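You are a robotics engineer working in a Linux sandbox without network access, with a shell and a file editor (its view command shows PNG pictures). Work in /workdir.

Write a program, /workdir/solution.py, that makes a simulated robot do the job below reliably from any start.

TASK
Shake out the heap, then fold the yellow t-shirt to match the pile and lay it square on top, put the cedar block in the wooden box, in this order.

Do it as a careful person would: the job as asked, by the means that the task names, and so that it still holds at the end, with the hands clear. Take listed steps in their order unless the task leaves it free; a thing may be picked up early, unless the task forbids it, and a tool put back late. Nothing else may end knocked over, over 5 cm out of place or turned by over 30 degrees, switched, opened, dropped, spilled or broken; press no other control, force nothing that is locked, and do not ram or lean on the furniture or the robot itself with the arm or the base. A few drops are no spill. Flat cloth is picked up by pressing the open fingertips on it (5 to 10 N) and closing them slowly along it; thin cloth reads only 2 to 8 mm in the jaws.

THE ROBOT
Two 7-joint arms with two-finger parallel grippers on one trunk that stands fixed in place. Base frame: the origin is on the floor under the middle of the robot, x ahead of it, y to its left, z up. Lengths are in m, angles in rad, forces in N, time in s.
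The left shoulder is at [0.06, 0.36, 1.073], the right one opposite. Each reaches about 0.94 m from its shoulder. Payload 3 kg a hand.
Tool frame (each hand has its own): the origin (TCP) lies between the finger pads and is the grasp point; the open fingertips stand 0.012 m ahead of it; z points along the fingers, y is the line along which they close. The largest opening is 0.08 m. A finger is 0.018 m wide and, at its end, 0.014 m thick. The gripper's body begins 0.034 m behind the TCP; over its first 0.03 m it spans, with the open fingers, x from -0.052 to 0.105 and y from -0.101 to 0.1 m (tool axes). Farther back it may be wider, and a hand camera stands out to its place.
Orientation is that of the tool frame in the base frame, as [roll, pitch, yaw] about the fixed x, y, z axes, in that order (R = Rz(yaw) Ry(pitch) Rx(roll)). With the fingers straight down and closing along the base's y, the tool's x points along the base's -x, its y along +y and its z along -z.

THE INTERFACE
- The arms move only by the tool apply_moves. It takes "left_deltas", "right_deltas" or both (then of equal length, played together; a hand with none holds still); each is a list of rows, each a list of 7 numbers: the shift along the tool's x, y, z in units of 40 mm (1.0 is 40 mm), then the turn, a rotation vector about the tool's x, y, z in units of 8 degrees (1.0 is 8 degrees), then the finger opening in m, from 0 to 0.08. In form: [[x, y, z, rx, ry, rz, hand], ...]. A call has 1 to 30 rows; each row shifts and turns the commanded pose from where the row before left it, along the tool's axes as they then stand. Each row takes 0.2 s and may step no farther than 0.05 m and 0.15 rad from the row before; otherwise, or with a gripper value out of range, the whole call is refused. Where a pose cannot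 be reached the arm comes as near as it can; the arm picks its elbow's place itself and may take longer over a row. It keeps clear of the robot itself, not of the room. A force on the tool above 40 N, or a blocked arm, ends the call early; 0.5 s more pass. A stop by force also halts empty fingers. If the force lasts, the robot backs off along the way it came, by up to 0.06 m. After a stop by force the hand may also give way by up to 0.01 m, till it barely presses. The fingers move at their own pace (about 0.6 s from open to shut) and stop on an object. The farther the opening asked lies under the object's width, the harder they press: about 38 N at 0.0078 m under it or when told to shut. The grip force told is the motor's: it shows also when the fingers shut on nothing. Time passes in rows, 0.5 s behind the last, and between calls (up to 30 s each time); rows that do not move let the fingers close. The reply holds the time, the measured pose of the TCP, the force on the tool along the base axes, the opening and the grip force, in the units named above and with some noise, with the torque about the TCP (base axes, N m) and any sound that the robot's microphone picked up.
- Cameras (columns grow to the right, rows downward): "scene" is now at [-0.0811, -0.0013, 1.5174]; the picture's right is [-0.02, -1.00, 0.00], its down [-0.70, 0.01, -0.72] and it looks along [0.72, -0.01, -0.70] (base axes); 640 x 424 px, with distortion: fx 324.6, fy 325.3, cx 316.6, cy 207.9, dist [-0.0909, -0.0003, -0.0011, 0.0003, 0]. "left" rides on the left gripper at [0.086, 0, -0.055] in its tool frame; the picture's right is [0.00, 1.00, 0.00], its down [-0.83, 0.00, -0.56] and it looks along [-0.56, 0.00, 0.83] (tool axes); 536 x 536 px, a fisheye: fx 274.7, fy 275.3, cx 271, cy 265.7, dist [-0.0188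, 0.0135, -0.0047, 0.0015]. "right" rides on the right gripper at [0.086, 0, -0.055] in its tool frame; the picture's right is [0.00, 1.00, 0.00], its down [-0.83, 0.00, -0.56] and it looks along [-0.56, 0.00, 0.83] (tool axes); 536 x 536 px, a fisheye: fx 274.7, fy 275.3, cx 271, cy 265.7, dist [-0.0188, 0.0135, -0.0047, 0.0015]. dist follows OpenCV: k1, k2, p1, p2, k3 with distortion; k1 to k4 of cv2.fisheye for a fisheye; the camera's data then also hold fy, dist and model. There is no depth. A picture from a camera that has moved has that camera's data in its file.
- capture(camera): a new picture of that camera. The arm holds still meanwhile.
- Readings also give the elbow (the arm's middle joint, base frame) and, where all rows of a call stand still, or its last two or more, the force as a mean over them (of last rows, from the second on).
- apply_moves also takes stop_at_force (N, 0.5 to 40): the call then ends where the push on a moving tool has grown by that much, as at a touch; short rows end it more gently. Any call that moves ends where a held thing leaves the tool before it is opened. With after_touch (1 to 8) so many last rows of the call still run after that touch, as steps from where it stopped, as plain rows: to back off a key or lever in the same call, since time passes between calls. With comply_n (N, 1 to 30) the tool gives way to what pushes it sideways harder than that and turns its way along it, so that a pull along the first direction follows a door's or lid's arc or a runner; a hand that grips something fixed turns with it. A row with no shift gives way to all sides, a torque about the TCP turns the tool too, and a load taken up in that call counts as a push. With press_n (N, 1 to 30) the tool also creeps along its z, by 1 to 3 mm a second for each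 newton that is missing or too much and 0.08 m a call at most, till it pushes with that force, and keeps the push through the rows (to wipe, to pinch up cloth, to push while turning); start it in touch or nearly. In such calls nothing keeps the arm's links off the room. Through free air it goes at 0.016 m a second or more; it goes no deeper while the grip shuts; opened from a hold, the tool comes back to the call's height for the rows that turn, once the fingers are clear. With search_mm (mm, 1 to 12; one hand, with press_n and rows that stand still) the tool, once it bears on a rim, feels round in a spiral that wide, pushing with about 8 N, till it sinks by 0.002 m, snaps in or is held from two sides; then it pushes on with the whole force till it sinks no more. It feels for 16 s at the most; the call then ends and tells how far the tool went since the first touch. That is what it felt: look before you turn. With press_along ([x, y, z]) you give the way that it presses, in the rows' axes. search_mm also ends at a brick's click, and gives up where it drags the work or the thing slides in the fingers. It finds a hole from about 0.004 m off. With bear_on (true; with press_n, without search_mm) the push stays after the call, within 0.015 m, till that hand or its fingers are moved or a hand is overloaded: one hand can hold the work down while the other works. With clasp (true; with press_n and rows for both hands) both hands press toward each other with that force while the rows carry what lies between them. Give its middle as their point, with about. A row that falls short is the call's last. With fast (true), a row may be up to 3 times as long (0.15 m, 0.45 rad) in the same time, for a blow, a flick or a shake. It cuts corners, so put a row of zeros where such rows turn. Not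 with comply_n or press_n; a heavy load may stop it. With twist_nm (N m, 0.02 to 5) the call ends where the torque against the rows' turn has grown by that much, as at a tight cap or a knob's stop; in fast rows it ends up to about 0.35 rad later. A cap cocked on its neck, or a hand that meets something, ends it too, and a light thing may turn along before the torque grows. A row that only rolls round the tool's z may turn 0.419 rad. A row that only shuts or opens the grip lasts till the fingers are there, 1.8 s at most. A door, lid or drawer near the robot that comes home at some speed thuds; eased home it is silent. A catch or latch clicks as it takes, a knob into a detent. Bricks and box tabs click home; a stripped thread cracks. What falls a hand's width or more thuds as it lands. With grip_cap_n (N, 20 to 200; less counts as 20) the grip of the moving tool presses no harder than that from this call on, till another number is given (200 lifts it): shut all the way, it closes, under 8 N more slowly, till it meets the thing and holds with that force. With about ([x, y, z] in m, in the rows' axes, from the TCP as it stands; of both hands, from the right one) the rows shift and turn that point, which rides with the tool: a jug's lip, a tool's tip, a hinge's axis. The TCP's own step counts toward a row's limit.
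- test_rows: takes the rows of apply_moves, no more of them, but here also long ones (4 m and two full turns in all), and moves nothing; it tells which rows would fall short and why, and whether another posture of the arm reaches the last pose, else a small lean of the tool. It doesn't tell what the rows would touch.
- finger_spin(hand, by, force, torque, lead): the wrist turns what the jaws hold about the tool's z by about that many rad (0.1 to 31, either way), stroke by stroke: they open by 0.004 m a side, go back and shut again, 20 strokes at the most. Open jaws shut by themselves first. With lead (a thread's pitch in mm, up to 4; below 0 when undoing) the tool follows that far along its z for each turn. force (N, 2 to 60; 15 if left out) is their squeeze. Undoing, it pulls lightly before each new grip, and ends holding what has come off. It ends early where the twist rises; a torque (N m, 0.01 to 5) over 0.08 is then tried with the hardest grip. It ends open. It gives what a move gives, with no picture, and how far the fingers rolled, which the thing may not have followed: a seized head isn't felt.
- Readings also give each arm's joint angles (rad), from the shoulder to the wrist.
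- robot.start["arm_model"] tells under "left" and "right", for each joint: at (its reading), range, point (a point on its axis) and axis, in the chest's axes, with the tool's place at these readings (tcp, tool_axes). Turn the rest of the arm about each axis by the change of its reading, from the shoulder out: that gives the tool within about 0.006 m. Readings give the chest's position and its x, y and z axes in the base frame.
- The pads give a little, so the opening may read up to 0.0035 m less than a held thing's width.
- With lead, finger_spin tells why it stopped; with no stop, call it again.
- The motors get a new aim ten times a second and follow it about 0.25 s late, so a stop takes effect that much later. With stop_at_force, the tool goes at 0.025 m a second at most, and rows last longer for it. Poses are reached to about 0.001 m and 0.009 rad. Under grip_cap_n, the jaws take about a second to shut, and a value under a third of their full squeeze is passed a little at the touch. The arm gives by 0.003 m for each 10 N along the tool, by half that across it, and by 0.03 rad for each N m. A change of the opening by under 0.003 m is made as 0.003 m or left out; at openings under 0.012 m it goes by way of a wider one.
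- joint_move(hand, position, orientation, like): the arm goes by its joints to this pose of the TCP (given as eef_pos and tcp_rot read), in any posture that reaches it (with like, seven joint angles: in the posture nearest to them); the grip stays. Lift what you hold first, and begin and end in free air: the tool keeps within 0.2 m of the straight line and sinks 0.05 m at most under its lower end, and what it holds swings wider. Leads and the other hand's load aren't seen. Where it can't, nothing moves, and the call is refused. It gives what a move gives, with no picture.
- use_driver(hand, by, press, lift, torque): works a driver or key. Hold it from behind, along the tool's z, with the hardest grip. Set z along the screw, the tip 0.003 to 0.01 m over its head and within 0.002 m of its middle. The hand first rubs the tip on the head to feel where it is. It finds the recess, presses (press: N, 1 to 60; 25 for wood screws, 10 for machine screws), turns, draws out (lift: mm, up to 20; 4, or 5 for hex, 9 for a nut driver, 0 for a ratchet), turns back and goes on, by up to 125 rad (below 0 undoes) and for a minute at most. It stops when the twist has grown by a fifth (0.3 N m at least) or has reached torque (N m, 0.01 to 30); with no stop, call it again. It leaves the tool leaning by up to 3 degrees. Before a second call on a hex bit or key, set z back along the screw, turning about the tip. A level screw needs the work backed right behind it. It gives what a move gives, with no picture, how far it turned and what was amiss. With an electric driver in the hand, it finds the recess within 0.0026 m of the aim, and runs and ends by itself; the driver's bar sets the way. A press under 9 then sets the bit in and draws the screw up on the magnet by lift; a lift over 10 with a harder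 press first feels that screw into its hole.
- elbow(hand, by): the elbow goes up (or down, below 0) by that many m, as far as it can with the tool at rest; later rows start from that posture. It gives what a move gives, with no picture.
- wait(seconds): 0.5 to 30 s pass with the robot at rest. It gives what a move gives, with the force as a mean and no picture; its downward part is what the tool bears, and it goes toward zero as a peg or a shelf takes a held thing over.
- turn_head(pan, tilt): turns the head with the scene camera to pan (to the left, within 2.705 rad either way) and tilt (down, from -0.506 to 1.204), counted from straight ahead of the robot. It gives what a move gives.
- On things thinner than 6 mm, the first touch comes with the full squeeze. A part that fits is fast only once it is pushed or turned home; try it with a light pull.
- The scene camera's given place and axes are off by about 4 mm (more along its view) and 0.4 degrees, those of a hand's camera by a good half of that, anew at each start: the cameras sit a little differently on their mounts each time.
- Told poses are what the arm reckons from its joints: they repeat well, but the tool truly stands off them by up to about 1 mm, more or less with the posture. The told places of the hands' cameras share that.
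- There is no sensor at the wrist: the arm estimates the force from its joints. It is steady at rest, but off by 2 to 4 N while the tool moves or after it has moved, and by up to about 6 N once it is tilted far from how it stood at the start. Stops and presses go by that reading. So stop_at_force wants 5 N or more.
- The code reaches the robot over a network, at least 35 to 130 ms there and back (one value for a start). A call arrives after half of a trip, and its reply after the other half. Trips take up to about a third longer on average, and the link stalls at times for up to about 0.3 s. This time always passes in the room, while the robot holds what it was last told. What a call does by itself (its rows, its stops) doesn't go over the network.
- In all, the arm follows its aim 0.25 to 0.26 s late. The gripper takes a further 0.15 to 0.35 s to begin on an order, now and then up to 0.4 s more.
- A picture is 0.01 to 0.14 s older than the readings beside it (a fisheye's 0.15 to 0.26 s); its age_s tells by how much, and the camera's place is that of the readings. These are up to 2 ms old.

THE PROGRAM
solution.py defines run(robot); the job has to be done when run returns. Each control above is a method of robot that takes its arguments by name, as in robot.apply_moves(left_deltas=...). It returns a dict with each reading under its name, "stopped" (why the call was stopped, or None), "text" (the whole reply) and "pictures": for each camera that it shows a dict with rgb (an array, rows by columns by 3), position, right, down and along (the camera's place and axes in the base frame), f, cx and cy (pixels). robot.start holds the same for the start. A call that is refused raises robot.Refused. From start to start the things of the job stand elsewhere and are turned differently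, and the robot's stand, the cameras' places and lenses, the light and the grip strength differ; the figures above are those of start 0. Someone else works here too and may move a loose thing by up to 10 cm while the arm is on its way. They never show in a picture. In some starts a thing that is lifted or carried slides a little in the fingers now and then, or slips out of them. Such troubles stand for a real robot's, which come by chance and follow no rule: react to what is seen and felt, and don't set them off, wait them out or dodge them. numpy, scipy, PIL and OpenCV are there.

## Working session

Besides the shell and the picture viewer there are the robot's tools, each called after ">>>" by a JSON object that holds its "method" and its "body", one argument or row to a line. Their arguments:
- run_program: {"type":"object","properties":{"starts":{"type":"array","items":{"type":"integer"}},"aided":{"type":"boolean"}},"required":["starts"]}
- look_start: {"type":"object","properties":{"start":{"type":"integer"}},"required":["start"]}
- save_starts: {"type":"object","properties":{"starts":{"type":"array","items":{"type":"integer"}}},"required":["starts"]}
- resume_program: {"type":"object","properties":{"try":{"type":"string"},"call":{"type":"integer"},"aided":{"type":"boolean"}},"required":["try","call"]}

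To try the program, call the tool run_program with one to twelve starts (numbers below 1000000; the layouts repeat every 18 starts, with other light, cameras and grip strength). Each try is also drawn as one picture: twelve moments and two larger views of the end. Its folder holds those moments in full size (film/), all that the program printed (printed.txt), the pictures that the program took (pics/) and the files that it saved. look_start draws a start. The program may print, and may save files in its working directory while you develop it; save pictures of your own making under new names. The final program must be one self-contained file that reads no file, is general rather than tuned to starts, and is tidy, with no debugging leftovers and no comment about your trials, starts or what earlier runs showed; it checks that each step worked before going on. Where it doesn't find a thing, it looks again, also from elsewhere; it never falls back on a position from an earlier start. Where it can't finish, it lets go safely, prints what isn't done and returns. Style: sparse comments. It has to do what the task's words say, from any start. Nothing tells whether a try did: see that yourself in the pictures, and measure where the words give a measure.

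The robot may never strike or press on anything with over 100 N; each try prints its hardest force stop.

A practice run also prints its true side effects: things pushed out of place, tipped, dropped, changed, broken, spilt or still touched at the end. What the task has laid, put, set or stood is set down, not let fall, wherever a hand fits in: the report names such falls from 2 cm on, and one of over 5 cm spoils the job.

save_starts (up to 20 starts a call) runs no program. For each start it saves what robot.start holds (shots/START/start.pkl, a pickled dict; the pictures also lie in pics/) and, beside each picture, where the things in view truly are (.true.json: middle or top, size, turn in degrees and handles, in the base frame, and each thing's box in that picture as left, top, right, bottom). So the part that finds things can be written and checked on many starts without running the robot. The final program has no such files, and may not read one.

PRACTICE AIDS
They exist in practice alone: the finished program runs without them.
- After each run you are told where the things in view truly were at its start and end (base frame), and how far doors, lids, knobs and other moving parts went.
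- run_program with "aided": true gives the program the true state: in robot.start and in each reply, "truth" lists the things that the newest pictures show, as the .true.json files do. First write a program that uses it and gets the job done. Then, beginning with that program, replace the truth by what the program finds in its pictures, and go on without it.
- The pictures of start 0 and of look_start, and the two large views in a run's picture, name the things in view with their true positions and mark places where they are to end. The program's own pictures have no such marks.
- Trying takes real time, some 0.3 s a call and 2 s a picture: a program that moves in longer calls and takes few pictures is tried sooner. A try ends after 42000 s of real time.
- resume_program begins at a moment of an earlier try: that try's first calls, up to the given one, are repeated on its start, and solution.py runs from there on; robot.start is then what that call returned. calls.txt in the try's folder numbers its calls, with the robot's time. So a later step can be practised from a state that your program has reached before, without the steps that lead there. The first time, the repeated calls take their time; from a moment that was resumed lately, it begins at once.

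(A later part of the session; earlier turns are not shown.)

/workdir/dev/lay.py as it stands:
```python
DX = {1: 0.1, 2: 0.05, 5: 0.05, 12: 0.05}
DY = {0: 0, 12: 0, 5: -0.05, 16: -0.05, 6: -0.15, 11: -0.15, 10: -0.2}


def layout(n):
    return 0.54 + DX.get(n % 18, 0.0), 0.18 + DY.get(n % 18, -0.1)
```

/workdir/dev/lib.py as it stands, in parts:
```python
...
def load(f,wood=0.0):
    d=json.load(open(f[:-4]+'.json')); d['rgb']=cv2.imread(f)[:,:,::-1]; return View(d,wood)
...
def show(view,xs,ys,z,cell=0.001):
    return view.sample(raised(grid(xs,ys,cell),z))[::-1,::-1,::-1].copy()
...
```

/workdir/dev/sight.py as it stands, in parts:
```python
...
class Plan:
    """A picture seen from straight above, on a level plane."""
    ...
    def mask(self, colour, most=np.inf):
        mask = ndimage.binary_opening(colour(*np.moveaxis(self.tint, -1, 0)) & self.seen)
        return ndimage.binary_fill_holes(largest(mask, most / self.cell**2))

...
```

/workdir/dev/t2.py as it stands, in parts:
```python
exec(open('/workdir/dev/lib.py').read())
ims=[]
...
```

```bash
cd /workdir; cat dev/job.py
```

```text
class Failed(Exception):
    pass


def pair(x, y, z, half, yaw=None, lean=None, jaw=None):
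    """Mirrored poses for both hands."""
    return {h: Pose(vec(x, y + SIDE[h] * half, z), None if yaw is None else -SIDE[h] * yaw, lean, jaw) for h in HANDS}


class Job(Arms):
    def __init__(self, robot):
        super().__init__(robot)
        self.wood = {}

    # Moving and looking

    def move(self, *legs, **options):
        stopped = self.go(*legs, **options)
        if stopped:
            raise Failed(stopped)

    def travel(self, *legs):
        self.move(*legs, step=0.09, fast=True)

    def touch(self, hand, z):
        """Goes down until the tool meets something, or to z."""
        return self.go({hand: Pose(raised(self.pos(hand)[:2], z))}, step=0.02, stop_at_force=5)

    def look(self, camera):
        view = View(self.call("capture", camera=camera)["pictures"][camera], self.wood.get(camera, 0.0))
        keep(self, camera)  #D
        return view

    def holds(self, hand):
        return self.aim[hand].jaw == 0.0 and self.width(hand) > 0.0017

    def check_holds(self, *hands):
        if not all(map(self.holds, hands)):
            raise Failed("the cloth is not in the fingers")

    def pinch(self, grips, level, press=7):
        self.travel({h: g._replace(at=raised(g.at, level + 0.09)) for h, g in grips.items()})
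        self.move({h: Pose(raised(g.at, level + 0.04)) for h, g in grips.items()},
                  {**{h: Pose(raised(g.at, level + 0.019)) for h, g in grips.items()}, "step": 0.012})
        self.gather(list(grips), press)

    def gather(self, hands, press=7):
        self.move({**{h: Pose() for h in hands}, "rows": 3}, {h: Pose(jaw=0.0) for h in hands}, press_n=press)
        say(self, "pinched")  #D
        self.check_holds(*hands)

    def release(self, *hands, jaw=0.03):
        self.move({**{h: Pose(jaw=jaw) for h in hands}, "rows": 3})

    def shake(self, *hands, swing=0.09):
        high = {h: Pose(self.pos(h)) for h in hands}
        low = {h: Pose(self.pos(h) - swing * UP) for h in hands}
        self.move(*[low, low, high, high] * 2, {**high, "rows": 3}, step=0.14, fast=True)
        self.check_holds(*hands)

    def parked(self, hand):
        return Pose(vec(self.edge - 0.02, self.lane + SIDE[hand] * 0.33, self.table + 0.34), 0.0, UPRIGHT, 0.08)

    def above(self, xy, height=0.32):
        return Pose(raised(xy, self.table + height), 0.0, UPRIGHT, 0.08)

    def stand_clear(self, poses):
        """Up and away from the cloth first, then to the poses."""
        rise = {h: Pose(raised(self.pos(h)[:2], max(self.pos(h)[2], self.table + 0.14))) for h in poses}
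        self.travel(rise, poses, {h: Pose() for h in poses})

    def overlook(self):
        self.stand_clear({"left": self.above(vec(self.edge + 0.11, self.lane)),
                          "right": self.above(vec(self.edge + 0.11, min(self.pile.middle[1], self.lane - 0.33)))})
        return self.look("left")

    def outline(self, view, height=0.006):
        plan = Plan(view, (self.edge, self.edge + 0.5), (self.lane - 0.35, self.lane + 0.35), self.table + height)
        points = plan.xy[plan.mask(shirt)]
        if len(points) < 2000:
            raise Failed("the shirt does not lie between basket and box")
        return points

    # The table

    def survey(self):
        self.call("turn_head", pan=0.0, tilt=0.65)
        for ahead, aside in ((0.0, 0.0), (0.08, -0.14), (0.0, 0.16), (-0.08, -0.2)):
            self.travel(pair(0.62 + ahead, aside - 0.04, 1.12, 0.26, 0.0, UPRIGHT, 0.08), {h: Pose() for h in HANDS})
            views = {camera: self.look(camera) for camera in ("scene", "left", "right")}
            eyes = views["left"], views["right"]
            ys = (aside - 0.25, aside + 0.25)
            self.table = table_height(eyes, (0.55, 0.95), ys)
            self.edge = np.mean([table_edge(view, self.table, ys) for view in eyes])
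            for camera, view in views.items():
                plan = Plan(view, (self.edge + 0.02, self.edge + 0.3), (-0.5, 0.4), self.table, 0.005)
                self.wood[camera] = view.wood = np.median(plan.tint[plan.seen], 0) + view.wood
            xs = (self.edge, self.edge + 0.55)
            self.pile = find_patch(eyes[1], green, xs, (-0.8, 0.3), self.table + 0.04, (0.02, 0.1))
            if self.pile:
                self.rise = pile_top(eyes, self.pile, self.table) - self.table
                self.find_pile(eyes[1])
                plan = Plan(eyes[0], xs, (self.pile.middle[1], 0.9), self.table)
                basket = plan.xy[plan.mask(pink)]
                wall = max(self.box.point(ahead, self.box.size[1] / 2)[1] for ahead in (-0.1, 0.1))
                self.basket = basket[:, 1].min() - 0.02 if len(basket) > 500 else wall + 0.6
                self.lane = wall + 0.232 + 0.3 * max(self.basket - wall - 0.49, 0.0)
                print("survey", *np.round([self.table, self.edge, self.rise, wall, self.lane, self.basket], 3))  #D
                return eyes[0]
        raise Failed("the pile was not found")

    def find_pile(self, view):
        pile = find_patch(view, green, *around(self.pile.middle, 0.3), self.table + self.rise - 0.006, (0.02, 0.1))
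        if pile:
            self.pile, self.box = pile, find_box(view, pile, self.table + 0.04)
        print("pile", pile and (pile.middle, pile.angle, pile.size))  #D
        return pile

    # From the heap to a hold by both sleeves

    def cuff_in(self, view):
        plan = Plan(view, (self.edge, self.edge + 0.5), (self.lane - 0.6, self.lane + 0.5), self.table + 0.003)
        mask = plan.mask(shirt)
        found = find_cuff(plan, mask) if plan.area(mask) > 0.005 else None
        print("cuff", found)  #D
        return found

    def cuff_grip(self, hand, point, inward):
        """The turn from closing square to the cuff that suits the wrist and keeps the hand off the basket."""
        def cost(option):
            yaw, turn = option
            body = np.array([(x, y) for x in (-0.105, 0.052) for y in (-0.1, 0.1)]) @ frame(yaw)
            over = max(point[1] + body[:, 1].max() + 0.004 - self.basket, 0.0)
            return abs(turn + 20) + 5000 * over + 50 * max(8 - wrist_room(hand, raised(point, self.table), yaw), 0.0)

        turns = np.arange(-180.0, 180.0, 3.0)
        return min(((inward - 90 + turn + k, turn) for turn in turns for k in (-360, 0, 360)), key=cost)

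    def pick_up(self, view):
        """Pinches the shirt by a cuff. Returns the hand and the yaw at which the other sleeve hangs toward the robot."""
        target = None
        for aside in (0.0, 0.0, -0.25, 0.0, 0.15, 0.0, 0.0):
            found = self.cuff_in(view)
            if not found:
                self.stand_clear({"left": self.above(vec(self.edge + 0.1, max(self.lane + aside, -0.1)), 0.42), "right": self.parked("right")})
                view, target = self.look("left"), None
                continue
            score, middle, inward = found
            point = middle + 0.026 * toward(inward)
            hand = "left" if point[1] > -0.08 else "right"
            yaw, turn = self.cuff_grip(hand, point, inward)
            if target is not None and np.linalg.norm(point - target) < 0.025:
                break
            target = point
            self.stand_clear({hand: Pose(raised(point, self.table + 0.15), yaw, UPRIGHT, 0.05), OTHER[hand]: self.parked(OTHER[hand])})
            view = self.look(hand)
        if target is None:
            raise Failed("the yellow shirt was not found")
        in_box = (abs(self.box.local(point)) < self.box.size / 2 + 0.04).all()
        level = self.table + self.rise * in_box
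        self.move({hand: Pose(raised(point, level + 0.07), yaw)}, {hand: Pose(raised(point, level + 0.032)), "step": 0.02})
        self.touch(hand, level + 0.002)
        say(self, "touched")  #D
        self.gather([hand])
        if score > 0.75 and abs(self.pos(hand)[2] - 0.017 - self.table) < 0.012:
            self.table = self.pos(hand)[2] - 0.017
        return hand, turn - 50.0

    def hang(self, holder, yaw):
        """Lifts and shakes the shirt. Returns where the other hand can take its low tip."""
        taker, s = OTHER[holder], SIDE[holder]
        top = vec(self.edge + 0.08, self.lane + 0.02 * s, self.table + 0.6)
        yaw = max((yaw - 360, yaw, yaw + 360), key=lambda option: wrist_room(holder, top, option))
        yaw += s * max(-wrist_room(holder, top, yaw) + 8, 0.0) * np.sign(-45 - s * (yaw - heading(top - SHOULDER[holder])))
        watch = Pose(top + vec(-0.07, -0.27 * s, -0.27), 75.0 * s, 60 * toward(75.0 * s), 0.08)
        self.travel({holder: Pose(raised(self.pos(holder)[:2], max(self.pos(holder)[2], self.table + 0.3)))},
                    {holder: Pose(top, yaw, UPRIGHT), taker: watch})
        self.shake(holder)
        self.call("wait", seconds=0.5)
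        body = hanging_body((self.look("scene"), self.look(taker)), self.pos(holder), self.table + 0.04)
        if len(body) < 100:
            raise Failed("the shirt is not seen hanging")
        return hanging_tip(body, toward(-130.0 * s))

    def take_tip(self, taker, tip):
        yaw = -75.0 * SIDE[taker]
        way = raised(toward(yaw), 0.0)
        self.move({taker: Pose(tip - 0.12 * way, yaw, 60 * toward(yaw), 0.08)}, {taker: Pose(tip + 0.015 * way), "step": 0.035})
        self.move({taker: Pose(jaw=0.0)})
        say(self, "took tip")  #D
        return self.holds(taker)

    def drop_hold(self, hand):
        """One hand lets go, while the other goes on holding the shirt."""
        self.release(hand, jaw=0.08)
        self.travel({hand: Pose(self.pos(hand) + vec(-0.05, 0.12 * SIDE[hand], 0.0))})

    def open_out(self, holder, yaw):
        """Goes from corner to corner until the shirt hangs by its two sleeves. Returns half their span and its depth."""
        for attempt in range(7):
            taker, s = OTHER[holder], SIDE[holder]
            tip = self.hang(holder, yaw)
            span = np.linalg.norm(tip - self.pos(holder))
            print("tip", tip, "span %.3f" % span)  #D
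            if not self.take_tip(taker, tip):
                self.drop_hold(taker)
                continue
            x, z, half = self.edge + 0.05, self.table + 0.46, 0.49 * span
            slant = pair(x, self.lane, z, 0.35 * span, 85.0, UPRIGHT)
            self.move({h: pose._replace(at=pose.at + 0.27 * span * s * SIDE[h] * UP) for h, pose in slant.items()},
                      pair(x, self.lane, z, half, 90.0))
            self.shake(*HANDS, swing=0.07)
            depth, width, _ = curtain(self.look("scene"), vec(x, self.lane, z))
            print("curtain %.3f %.3f" % (depth, width))  #D
            if span > 0.38 and 0.22 < depth < 0.42 and width > 0.25:
                return half, depth
            if span > 0.38 and attempt % 2 == 0:
                self.drop_hold(taker)
                yaw += 180.0
            else:
                self.drop_hold(holder)
                holder, yaw = taker, 75.0 * s
        raise Failed("the shirt did not hang open")

    # Folding

    def take_hem(self, half, depth):
        """Draws the shirt over the table's edge, so that its hem lies flat, and pinches the hem's corners."""
        x, y, z = self.edge, self.lane, self.table
        more = depth - 0.29
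        self.move(pair(x - 0.08, y, z + 0.42 + more, half), pair(x - 0.08, y, z + 0.26 + more, half), pair(x + 0.08, y, z + 0.24 + more, half),
                  pair(x + 0.235 + more, y, z + 0.14, half), pair(x + 0.26 + more, y, z + 0.075, min(half, self.basket - y - 0.11)))
        self.release(*HANDS, jaw=0.05)
        points = self.outline(self.overlook(), 0.003)
        points = points[points[:, 0] < points[:, 0].min() + 0.1]
        corners = {h: points[np.argmax(points @ vec(-1, SIDE[h]))] for h in HANDS}
        hem = corners["left"] - corners["right"]
        print("hem", corners, np.linalg.norm(hem))  #D
        if not 0.26 < np.linalg.norm(hem) < 0.36:
            raise Failed("the hem does not lie straight")
        self.pinch({h: Pose(corners[h] + vec(0.014, -0.019 * SIDE[h]), -90.0 * SIDE[h], UPRIGHT, 0.045) for h in HANDS}, z)
        return np.linalg.norm(self.pos("left") - self.pos("right")) / 2 + 0.003

    def fold_in_half(self, half):
        """Lays the shirt out flat on its front, collar away, then lays the hem on the shoulders."""
        y, z = self.lane, self.table
        line = self.pile.middle[0] - np.tan(np.radians(self.pile.angle)) * (y - self.pile.middle[1])
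        x = np.clip(line - 0.105, self.edge + 0.04, max(self.edge + 0.04, 0.66))
        far = min(x + 0.37, 0.93)
        self.move(pair(self.edge + 0.08, y, z + 0.27, half), pair(self.edge + 0.1, y, z + 0.48, half), step=0.07, fast=True)
        self.check_holds(*HANDS)
        depth, width, front = curtain(self.look("scene"), vec(self.edge + 0.1, y, z + 0.48))
        print("hh %.3f %.3f %.4f" % (depth, width, front))  #D
        self.move(pair(far - 0.02, y, z + 0.47, half), step=0.07, fast=True)
        self.move(pair(far, y, z + 0.45, half), pair(far - 0.43, y, z + 0.035, half), pair(x - 0.185, y, z + 0.035, half))
        self.check_holds(*HANDS)
        self.look("scene")  #D
        self.move(pair(x - 0.145, y, z + 0.09, half), pair(x - 0.045, y, z + 0.165, half), pair(x + 0.025, y, z + 0.155, half),
                  pair(x + 0.148, y, z + 0.03, half), step=0.04)
        self.check_holds(*HANDS)
        self.release(*HANDS)
        if front < 0.0005:
            raise Failed("the shirt lies on its back")

    def fold_side(self):
        """Turns the right sleeve and side over like a page. Returns the y of the shirt's middle line."""
        points = self.outline(self.overlook())
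        near, far = np.percentile(points[:, 0], [0.5, 99.5])
        right, left = np.percentile(points[points[:, 0] < near + 0.035, 1], [1, 99])
        middle, x = (right + left) / 2, near + 0.1
        band = points[abs(points[:, 0] - x) < 0.015, 1] - middle
        print("half near %.3f len %.3f width %.3f middle %.3f out %.3f %.3f" % (near, far - near, left - right, middle, band.min(), band.max()))  #D
        start = -band.min() - 0.012
        end = 0.245 - start
        self.travel({"left": self.parked("left"), "right": Pose(vec(x, middle - start, self.table + 0.2), 90.0)})
        self.pinch({"right": Pose(vec(x, middle - start), 90.0, 12 * toward(-90), 0.03)}, self.table)
        arc = ((0.07, 0.04), (0.3, 0.068), (0.56, 0.076), (0.78, 0.066), (1.0, 0.04))
        self.move(*[{"right": Pose(vec(x, middle - start - k * (end - start), self.table + z), lean=12 * (1 - k) * toward(-90))} for k, z in arc],
                  step=0.035)
        self.check_holds("right")
        self.release("right", jaw=0.02)
        return middle

    def turn_onto_pile(self, middle):
        """Draws the shirt across the pile by its folded side and turns it back over its trailing side."""
        points = self.outline(self.overlook(), 0.012)
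        self.find_pile(self.look("right"))
        near, far = np.percentile(points[:, 0], [0.5, 99.5])
        x = near + 0.108
        band = points[abs(points[:, 0] - x) < 0.03, 1]
        fold = np.percentile(band, 1)
        print("flap near %.3f len %.3f fold %.3f tip %.3f" % (near, far - near, fold - middle, band.max() - middle))  #D
        self.travel({"left": self.parked("left"), "right": Pose(vec(x, fold - 0.03, self.table + 0.2))})
        self.pinch({"right": Pose(vec(x, fold + 0.012), 0.0, 14 * toward(90), 0.048)}, self.table + 0.006, 9)
        pile, top, start = self.pile, self.table + self.rise, self.pos("right")
        ahead = -pile.size[0] / 2 + (x - near)

        def over(left, height, lean):
            return {"right": Pose(raised(pile.point(ahead, left), top + height), pile.angle, lean * pile.axes[1])}

        self.move({"right": Pose(start + 0.05 * UP)}, over(pile.local(start[:2])[1] - 0.06, 0.07, 14), over(0.0, 0.1, 14), over(-0.187, 0.12, 14))
        self.check_holds("right")
        self.look("scene")  #D
        self.move(over(-0.15, 0.148, 8), over(-0.095, 0.16, 0), over(-0.02, 0.14, -10), over(0.04, 0.095, -22), over(0.085, 0.035, -38), step=0.035)
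        self.check_holds("right")
        self.release("right", jaw=0.035)
        self.move({"right": Pose(self.pos("right") + raised(0.04 * pile.axes[1], 0.04))})

    def misfit(self):
        """How far the shirt's near, right, far and left edges stand out from those of the pile."""
        self.stand_clear({"right": self.above(self.pile.middle + vec(-0.02, 0.0), 0.36)})
        view = self.look("right")
        patch = find_patch(view, shirt, *around(self.pile.middle, 0.35), self.table + self.rise + 0.012, (0.01, 0.2))
        if not patch:
            raise Failed("the shirt is not on the pile")
        low, high = np.percentile(self.pile.local(patch.points), [1.5, 98.5], axis=0) / 0.97
        edges = np.concatenate([-low, high]) - np.tile(self.pile.size, 2) / 2
        print("placed", edges, patch.size, patch.angle - self.pile.angle)  #D
        return edges

    # The block

    def block_in(self, view, xs, ys):
        block = find_patch(view, cedar, (max(xs[0], self.edge + 0.005), xs[1]), ys, self.table + 0.02, (0.001, 0.005))
        print("block", block and (block.middle, block.angle, block.size))  #D
        return block

    def find_block(self):
        """Finds the block and looks at it from straight above. Returns it with the yaw that closes on its ends."""
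        for ahead, aside in ((0.08, -0.15), (0.0, -0.25), (0.16, -0.05), (0.05, 0.2)):
            self.stand_clear({"right": self.above(vec(self.edge + ahead, self.box.middle[1] + aside), 0.36)})
            block = self.block_in(self.look("right"), (self.edge, self.edge + 0.5), (self.box.middle[1] - 0.55, self.box.middle[1] + 0.45))
            for _ in range(3):
                if not block:
                    break
                yaw = block.angle - 90.0 * (block.size[0] > block.size[1]) * (1 if block.angle > 20 else -1)
                if self.in_box(block) or np.linalg.norm(self.pos("right")[:2] - 0.07 * toward(yaw) - block.middle) < 0.02:
                    return block, yaw
                self.stand_clear({"right": self.above(block.middle + 0.07 * toward(yaw), 0.15)._replace(yaw=yaw)})
                block = self.block_in(self.look("right"), *around(block.middle, 0.17))
        raise Failed("the cedar block was not found")

    def in_box(self, block):
        return (abs(self.box.local(block.middle)) < self.box.size / 2 - 0.008).all()

    def grip_block(self, point, yaw, lean, width):
        """Comes down round the block, a little aside if a finger lands on it."""
        self.move({"right": Pose(raised(point, self.table + 0.075), yaw, lean, 0.08)}, step=0.07, fast=True)
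        for aside in (0.0, 0.005, -0.005):
            self.move({"right": Pose(raised(point + aside * toward(yaw + 90), self.table + 0.042))}, step=0.02)
            if not self.touch("right", self.table + 0.019) or self.pos("right")[2] < self.table + 0.024:
                self.move({"right": Pose(jaw=0.0)})
                say(self, "block grip")  #D
                if abs(self.width("right") - width) < 0.01:
                    return
                self.release("right", jaw=0.08)
                break
            say(self, "finger on block")  #D
            self.move({"right": Pose(self.pos("right") + 0.012 * UP)})
        raise Failed("the block was missed")

    def set_block_down(self, point, yaw, lean, height):
        held = self.width("right")
        self.move({"right": Pose(raised(self.pos("right")[:2], self.table + height))},
                  {"right": Pose(raised(point, self.table + height), yaw, lean)},
                  {"right": Pose(raised(point, self.table + 0.036)), "step": 0.02}, step=0.035)
        if self.width("right") < held - 0.01:
            raise Failed("the block slipped out")
        self.touch("right", self.table + 0.012)
        say(self, "block down")  #D
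        self.release("right", jaw=0.08)
        self.move({"right": Pose(self.pos("right") + 0.08 * UP)}, step=0.03)

    def stow_block(self):
        """Puts the block in the strip beside the pile, held by its ends, so that the hand stays off the shirts."""
        box = self.box
        block, yaw = self.find_block()
        if self.in_box(block):
            return True
        fingers = block.middle + np.array([(x, y) for x in (-0.012, 0.012) for y in (-0.068, 0.068)]) @ frame(yaw)
        if (abs(box.local(fingers)) < box.size / 2 + 0.006).all(1).any():
            across = min((yaw - 90, yaw + 90), key=lambda option: toward(option) @ (block.middle - box.middle))
            self.grip_block(block.middle, across, UPRIGHT, block.size.min() - 0.003)
            self.set_block_down(box.point(-0.05, -box.size[1] / 2 - 0.095), 90.0, UPRIGHT, 0.036)
        else:
            self.grip_block(block.middle, yaw, 10 * toward(yaw), block.size.max())
            self.set_block_down(box.point(-0.02, -box.size[1] / 2 + 0.028), box.angle + 90, 10 * box.axes[1], 0.075)
        return False

    # The whole job

    def let_go(self):
        """Lays whatever cloth is held on the free part of the table and opens the fingers."""
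        held = [h for h in HANDS if self.holds(h)]
        if held:
            half = np.linalg.norm(self.pos("left") - self.pos("right")) / 2 if len(held) == 2 else 0.0
            for x, z, spread in ((0.05, 0.5, half), (0.12, 0.38, half), (0.24, 0.09, min(half, 0.14))):
                poses = pair(self.edge + x, self.lane, self.table + z, spread, None, UPRIGHT)
                self.go({h: poses[h] if h in held else self.parked(h) for h in HANDS})
        self.go({**{h: Pose(jaw=0.05) for h in HANDS}, "rows": 3})

    def fold_shirt(self, view):
        half, depth = self.open_out(*self.pick_up(view))
        self.fold_in_half(self.take_hem(half, depth))
        self.turn_onto_pile(self.fold_side())
        return self.misfit()


def run(robot):
    job = Job(robot)
    try:
        view = job.survey()
        job.fold_shirt(view)
        for _ in range(4):
            if job.stow_block():
                break
        job.stand_clear({h: job.parked(h) for h in HANDS})
    except Failed as error:
        print("FAILED", error)
        job.look("scene")
    say(job, "end")  #D
```

```bash
cd /workdir; ls runs | tail -30; ls runs/015_start31 runs/015_start31/film; cat runs/015_start31/log.txt | cut -c1-260; cat runs/015_start31/calls.txt | cut -c1-160; cat dev/mont.py dev/top.py dev/lib.py
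```

```text
008_start9
009_start16
010_start16
011_start16
012_start16
013_start16
014_start0
014_start1
014_start10
014_start11
014_start12
014_start17
014_start2
014_start3
014_start5
014_start6
014_start7
014_start8
015_start18
015_start19
015_start20
015_start21
015_start23
015_start24
015_start25
015_start26
015_start28
015_start30
015_start31
015_start35
runs/015_start31:
calls.txt
film
film.png
log.txt
pics
printed.txt
solution.py
v_01_survey_scene.json
v_01_survey_scene.png
v_02_survey_left.json
v_02_survey_left.png
v_03_survey_right.json
v_03_survey_right.png
v_04_pick_up_left.json
v_04_pick_up_left.png
v_05_hang_scene.json
v_05_hang_scene.png
v_06_hang_right.json
v_06_hang_right.png
v_07_open_out_scene.json
v_07_open_out_scene.png
v_08_take_hem_left.json
v_08_take_hem_left.png
v_09_fold_in_half_scene.json
v_09_fold_in_half_scene.png
v_10_fold_in_half_scene.json
v_10_fold_in_half_scene.png
v_11_fold_side_left.json
v_11_fold_side_left.png
v_12_turn_onto_pile_left.json
v_12_turn_onto_pile_left.png
v_13_turn_onto_pile_right.json
v_13_turn_onto_pile_right.png
v_14_turn_onto_pile_scene.json
v_14_turn_onto_pile_scene.png
v_15_misfit_right.json
v_15_misfit_right.png
v_16_find_block_right.json
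v_16_find_block_right.png

runs/015_start31/film:
00_0s.png
01_8s.png
02_24s.png
03_33s.png
04_42s.png
05_55s.png
06_67s.png
07_81s.png
08_94s.png
09_107s.png
10_113s.png
11_119s.png
  # v_01_survey_scene t=2.8 {'centre': [0.699, 0.177, 0.762], 'corners': [[0.75, 0.278, 0.734], [0.582, 0.129, 0.738], [0.655, 0.079, 0.732], [0.799, 0.248, 0.734]], 'top_z': 0.841, 'own_corners': [[0.695, 0.256, 0.731], [0.704, 0.184, 0.731], [0.601, 0.128, 0
  # v_02_survey_left t=2.8 {'centre': [0.699, 0.177, 0.762], 'corners': [[0.75, 0.278, 0.734], [0.582, 0.129, 0.738], [0.655, 0.079, 0.732], [0.799, 0.248, 0.734]], 'top_z': 0.841, 'own_corners': [[0.695, 0.256, 0.731], [0.704, 0.184, 0.731], [0.601, 0.128, 0.
  # v_03_survey_right t=2.8 {'centre': [0.699, 0.177, 0.762], 'corners': [[0.75, 0.278, 0.734], [0.582, 0.129, 0.738], [0.655, 0.079, 0.732], [0.799, 0.248, 0.734]], 'top_z': 0.841, 'own_corners': [[0.695, 0.256, 0.731], [0.704, 0.184, 0.731], [0.601, 0.128, 0
pile (array([ 0.727, -0.281]), np.float64(4.5), array([0.209, 0.179]))
survey 0.726 0.541 0.051 -0.17 0.064 0.327
cuff (np.float32(0.8547699), array([0.617, 0.092]), np.float64(52.0))
  # v_04_pick_up_left t=8.2 {'centre': [0.699, 0.177, 0.762], 'corners': [[0.75, 0.278, 0.734], [0.582, 0.129, 0.738], [0.655, 0.079, 0.732], [0.799, 0.248, 0.734]], 'top_z': 0.841, 'own_corners': [[0.695, 0.256, 0.731], [0.704, 0.184, 0.731], [0.601, 0.128, 0
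cuff (np.float32(0.8730291), array([0.615, 0.09 ]), np.float64(48.0))
touched real=161 t=11.9 l p=[0.632, 0.11, 0.749] w=0.0501 F=[-1.2, -0.4, 2.9] r p=[0.521, -0.266, 1.066] w=0.0801 F=[1.0, -0.4, -1.1] stop= stopped in row 2 (left hand): the force on the tool changed by as much as was asked; the commanded pose now lies on the 
pinched real=897 t=18.2 l p=[0.633, 0.11, 0.747] w=0.0036 F=[1.2, -0.2, 6.7] r p=[0.521, -0.266, 1.066] w=0.0801 F=[1.2, -0.8, -1.2] stop= None
  # v_05_hang_scene t=25.5 {'centre': [0.624, 0.085, 1.097], 'corners': [[0.578, 0.153, 1.01], [0.604, 0.019, 0.931], [0.651, -0.012, 0.98], [0.684, 0.137, 1.141]], 'top_z': 1.344, 'own_corners': [[0.675, 0.115, 0.889], [0.627, 0.144, 1.047], [0.587, 0.104, 1.
  # v_06_hang_right t=25.5 {'centre': [0.624, 0.085, 1.097], 'corners': [[0.578, 0.154, 1.01], [0.604, 0.019, 0.931], [0.651, -0.012, 0.98], [0.684, 0.137, 1.141]], 'top_z': 1.344, 'own_corners': [[0.675, 0.116, 0.889], [0.627, 0.145, 1.047], [0.587, 0.104, 1.
tip [0.597 0.074 0.917] span 0.410
took tip real=1417 t=29.9 l p=[0.623, 0.085, 1.326] w=0.0036 F=[0.3, 0.7, -0.9] r p=[0.601, 0.089, 0.918] w=0.0148 F=[0.5, -0.2, -2.4] stop= None
  # v_07_open_out_scene t=35.8 {'centre': [0.595, 0.074, 1.105], 'corners': [[0.597, 0.284, 1.187], [0.553, 0.304, 1.184], [0.588, -0.169, 1.181], [0.594, -0.168, 1.186]], 'top_z': 1.207, 'own_corners': [[0.597, -0.083, 0.93], [0.603, 0.218, 0.912], [0.553, 0.
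curtain 0.270 0.304
  # v_08_take_hem_left t=44.2 {'centre': [0.74, 0.075, 0.743], 'corners': [[0.812, 0.236, 0.742], [0.603, 0.233, 0.733], [0.606, -0.085, 0.733], [0.793, -0.141, 0.734]], 'top_z': 0.793, 'own_corners': [[0.606, -0.085, 0.733], [0.603, 0.233, 0.733], [0.733, 0.2
hem {'left': array([0.607, 0.228]), 'right': array([ 0.607, -0.082])} 0.3100000000000003
pinched real=2102 t=55.2 l p=[0.621, 0.209, 0.744] w=0.0034 F=[-0.7, 0.6, 7.3] r p=[0.622, -0.061, 0.745] w=0.0045 F=[-1.0, -0.1, 6.8] stop= None
  # v_09_fold_in_half_scene t=57.4 {'centre': [0.642, 0.07, 0.992], 'corners': [[0.668, 0.265, 0.867], [0.623, 0.281, 0.876], [0.643, -0.104, 0.945], [0.694, -0.113, 0.877]], 'top_z': 1.211, 'own_corners': [[0.635, -0.094, 1.199], [0.635, 0.223, 1.199], [0.632
hh 0.430 0.244 0.0045
  # v_10_fold_in_half_scene t=66.6 {'centre': [0.607, 0.065, 0.735], 'corners': [[0.732, 0.26, 0.754], [0.405, 0.223, 0.755], [0.401, -0.092, 0.758], [0.729, -0.134, 0.756]], 'top_z': 0.77, 'own_corners': [[0.401, -0.092, 0.758], [0.405, 0.223, 0.755], [0.696,
  # v_11_fold_side_left t=74.3 {'centre': [0.687, 0.066, 0.736], 'corners': [[0.738, 0.262, 0.745], [0.59, 0.233, 0.731], [0.585, -0.097, 0.734], [0.732, -0.133, 0.756]], 'top_z': 0.762, 'own_corners': [[0.76, -0.085, 0.762], [0.772, 0.212, 0.76], [0.697, 0.25
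half near 0.585 len 0.220 width 0.320 middle 0.064 out -0.220 0.210
pinched real=2734 t=86.9 l p=[0.52, 0.393, 1.072] w=0.0798 F=[-1.7, 0.0, 0.1] r p=[0.687, -0.144, 0.747] w=0.0028 F=[1.3, 0.0, 7.4] stop= None
  # v_12_turn_onto_pile_left t=93.5 {'centre': [0.687, 0.086, 0.74], 'corners': [[0.738, 0.262, 0.745], [0.59, 0.232, 0.731], [0.583, -0.034, 0.744], [0.794, -0.028, 0.74]], 'top_z': 0.774, 'own_corners': [[0.768, -0.016, 0.748], [0.772, 0.212, 0.76], [0.697, 
  # v_13_turn_onto_pile_right t=93.5 {'centre': [0.687, 0.086, 0.74], 'corners': [[0.738, 0.262, 0.745], [0.59, 0.232, 0.731], [0.583, -0.034, 0.744], [0.794, -0.028, 0.74]], 'top_z': 0.774, 'own_corners': [[0.768, -0.016, 0.748], [0.772, 0.212, 0.76], [0.697,
pile (array([ 0.725, -0.28 ]), np.float64(5.0), array([0.205, 0.175]))
flap near 0.585 len 0.218 fold -0.098 tip 0.208
pinched real=3056 t=103.3 l p=[0.522, 0.393, 1.071] w=0.0798 F=[-1.0, 1.3, 0.1] r p=[0.694, -0.017, 0.75] w=0.0087 F=[-0.5, -0.9, 8.1] stop= None
  # v_14_turn_onto_pile_scene t=106.8 {'centre': [0.736, -0.388, 0.825], 'corners': [[0.755, -0.178, 0.782], [0.668, -0.227, 0.778], [0.641, -0.48, 0.875], [0.863, -0.464, 0.832]], 'top_z': 0.914, 'own_corners': [[0.815, -0.457, 0.879], [0.821, -0.272, 0.795],
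  # v_15_misfit_right t=114.4 {'centre': [0.725, -0.259, 0.791], 'corners': [[0.802, -0.165, 0.8], [0.622, -0.184, 0.788], [0.63, -0.356, 0.8], [0.853, -0.345, 0.787]], 'top_z': 0.83, 'own_corners': [[0.796, -0.191, 0.792], [0.823, -0.265, 0.786], [0.756, -0.1
placed [ 0.001 -0.011  0.007  0.018] [0.211 0.183] 1.0
  # v_16_find_block_right t=116.4 {'centre': [0.725, -0.259, 0.791], 'corners': [[0.802, -0.165, 0.8], [0.622, -0.184, 0.788], [0.63, -0.356, 0.8], [0.853, -0.345, 0.787]], 'top_z': 0.83, 'own_corners': [[0.796, -0.191, 0.792], [0.823, -0.265, 0.786], [0.756, 
block (array([ 0.7  , -0.283]), np.float64(14.0), array([0.054, 0.086]))
end real=3471 t=119.1 l p=[0.52, 0.397, 1.069] w=0.0798 F=[-1.0, 0.8, 1.2] r p=[0.521, -0.265, 1.07] w=0.0801 F=[0.0, -1.1, -2.4] stop= None
1 1.2 s turn_head
2 2.8 s apply_moves
3 3.1 s capture
4 3.3 s capture
5 3.5 s capture
6 8.2 s apply_moves
7 8.4 s capture
8 10.4 s apply_moves
9 11.9 s apply_moves
10 18.2 s apply_moves
11 21.0 s apply_moves
12 24.3 s apply_moves
13 25.5 s wait
14 25.6 s capture
15 25.8 s capture
16 28.6 s apply_moves
17 29.9 s apply_moves
18 33.0 s apply_moves
19 35.8 s apply_moves
20 36.0 s capture
21 40.5 s apply_moves
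22 42.2 s apply_moves
23 44.2 s apply_moves
24 44.4 s capture
25 46.7 s apply_moves
26 48.9 s apply_moves
27 55.2 s apply_moves
28 57.4 s apply_moves
29 57.6 s capture
30 60.1 s apply_moves
31 66.6 s apply_moves
32 66.8 s capture
33 70.2 s apply_moves
34 71.4 s apply_moves
35 74.3 s apply_moves
36 74.5 s capture
37 76.8 s apply_moves
38 79.1 s apply_moves
39 80.6 s apply_moves
40 86.9 s apply_moves
41 89.5 s apply_moves
42 90.8 s apply_moves
43 93.5 s apply_moves
44 93.7 s capture
45 94.0 s capture
46 96.6 s apply_moves
47 99.0 s apply_moves
48 100.4 s apply_moves
49 103.3 s apply_moves
50 106.8 s apply_moves
51 107.0 s capture
52 110.3 s apply_moves
53 111.6 s apply_moves
54 112.6 s apply_moves
55 114.4 s apply_moves
56 114.6 s capture
57 116.4 s apply_moves
58 116.5 s capture
59 119.1 s apply_moves
import sys,glob,cv2,numpy as np
# usage: mont.py out cols scale file...   (file[@x0,y0,x1,y1])
out,cols,h=sys.argv[1],int(sys.argv[2]),int(sys.argv[3]); ims=[]
for a in sys.argv[4:]:
    pat,*crop=a.split('@')
    for f in sorted(glob.glob(pat)):
        im=cv2.imread(f)
        if crop:
            x0,y0,x1,y1=map(int,crop[0].split(',')); im=im[y0:y1,x0:x1]
        im=cv2.resize(im,(int(im.shape[1]*h/im.shape[0]),h),interpolation=cv2.INTER_CUBIC if h>im.shape[0] else cv2.INTER_AREA)
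        p=f.split('/'); lab=(p[1] if len(p)>2 else '')+' '+p[-1][:-4]
        cv2.putText(im,lab,(3,12),0,0.42,(0,0,0),3); cv2.putText(im,lab,(3,12),0,0.42,(255,255,255),1)
        ims.append(im)
rows=[np.hstack(ims[i:i+cols]) for i in range(0,len(ims),cols)]
W=max(r.shape[1] for r in rows)
cv2.imwrite('pics/'+out+'.png',np.vstack([np.pad(r,((0,0),(0,W-r.shape[1]),(0,0))) for r in rows]))
import sys,json,cv2,numpy as np
sys.path.insert(0,'/workdir/dev')
from base import *
def load(f):
    d=json.load(open(f[:-4]+'.json')); d['rgb']=cv2.imread(f)[:,:,::-1]; return View(d)
def ortho(v,x0,x1,y0,y1,z=0.733,res=0.001,grid=True):
    xs=np.arange(x1,x0,-res); ys=np.arange(y1,y0,-res)
    P=np.stack([*np.meshgrid(xs,ys,indexing='ij'),np.full((len(xs),len(ys)),z)],-1)
    im=v.sample(P)[:,:,::-1].copy()
    if grid:
        for x in np.arange(np.ceil(x0*10)/10,x1,0.1):
            r=int(round((x1-x)/res)); cv2.putText(im,'%.1f'%x,(0,r+4),0,0.4,(255,0,0),1)
            for y in np.arange(np.ceil(y0*10)/10,y1,0.1):
                c=int(round((y1-y)/res)); cv2.drawMarker(im,(c,r),(255,0,0),0,7,1)
        for y in np.arange(np.ceil(y0*10)/10,y1,0.1):
            cv2.putText(im,'%.1f'%y,(int((y1-y)/res)-12,len(xs)-4),0,0.4,(255,0,0),1)
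    return im
if __name__=='__main__':
    out=sys.argv[1]; x0,x1,y0,y1,z,res=map(float,sys.argv[2].split(','))
    cv2.imwrite('pics/'+out+'.png',ortho(load(sys.argv[3]),x0,x1,y0,y1,z,res))
import sys,glob,re,ast,json,time,os
sys.path.insert(0,'/workdir/dev')
exec(open('/workdir/dev/base.py').read()); exec(open('/workdir/dev/sight.py').read())
from lay import layout
def load(f,wood=0.0):
    d=json.load(open(f[:-4]+'.json')); d['rgb']=cv2.imread(f)[:,:,::-1]; return View(d,wood)
def woodof(v,z=0.73):
    p=Plan(v,(0.66,0.95),(-0.5,0.4),z,0.005); return np.median((p.tint+v.wood)[p.seen],0)
def T14(n): return [ast.literal_eval(l) for l in open(f'/workdir/runs/014_start{n}/log.txt') if l.startswith("{'yellow")][0]
N14=(0,1,2,3,5,6,7,8,10,11,12,17)
def show(view,xs,ys,z,cell=0.001):
    return view.sample(raised(grid(xs,ys,cell),z))[::-1,::-1,::-1].copy()
np.set_printoptions(precision=3,suppress=True,linewidth=200)
```

```bash
cd /workdir; cat > dev/tops.py <<'E'
# usage: tops.py out cols pattern... ; top views round the yellow patch
import sys
exec(open('/workdir/dev/lib.py').read())
out,cols,z,res=sys.argv[1],int(sys.argv[2]),float(sys.argv[3]),float(sys.argv[4]); ims=[]
for pat in sys.argv[5:]:
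    for f in sorted(glob.glob(pat)):
        d=json.load(open(f[:-4]+'.json')); v=load(f,np.array(d.get('wood',0.0)))
        p=Plan(v,(0.5,1.1),(-0.7,0.5),z,0.004); m=p.mask(shirt)
        if m.sum()<10: continue
        c=(p.xy[m].min(0)+p.xy[m].max(0))/2
        hx,hy=float(os.environ.get('HX',0.15)),float(os.environ.get('HY',0.25))
        im=show(v,(c[0]-hx,c[0]+hx-1e-6),(c[1]-hy,c[1]+hy-1e-6),z,res)
        lab=f.split('/')[1]+' '+f.split('/')[-1][:4]
        cv2.putText(im,lab,(3,12),0,0.42,(0,0,0),3); cv2.putText(im,lab,(3,12),0,0.42,(255,255,255),1)
        ims.append(im)
h=min(i.shape[0] for i in ims); w=min(i.shape[1] for i in ims); ims=[i[:h,:w] for i in ims]
while len(ims)%cols: ims.append(0*ims[0])
cv2.imwrite('pics/'+out+'.png',np.vstack([np.hstack(ims[i:i+cols]) for i in range(0,len(ims),cols)]))
E
python3 dev/tops.py a 3 0.74 0.001 'runs/015_start31/v_11*.png' 'runs/015_start31/v_12*.png' 'runs/015_start18/v_*fold_side*left.png' 'runs/015_start18/v_*turn_onto_pile_left.png' 'runs/015_start19/v_*fold_side*left.png' 'runs/015_start19/v_*turn_onto_pile_left.png' 'runs/015_start23/v_*fold_side*left.png' 'runs/015_start23/v_*turn_onto_pile_left.png' 'runs/015_start26/v_*turn_onto_pile_left.png'; HX=0.16 HY=0.16 python3 dev/tops.py b 4 0.79 0.0009 'runs/015_start*/v_*misfit_right.png'
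```

```text
(no output)
```

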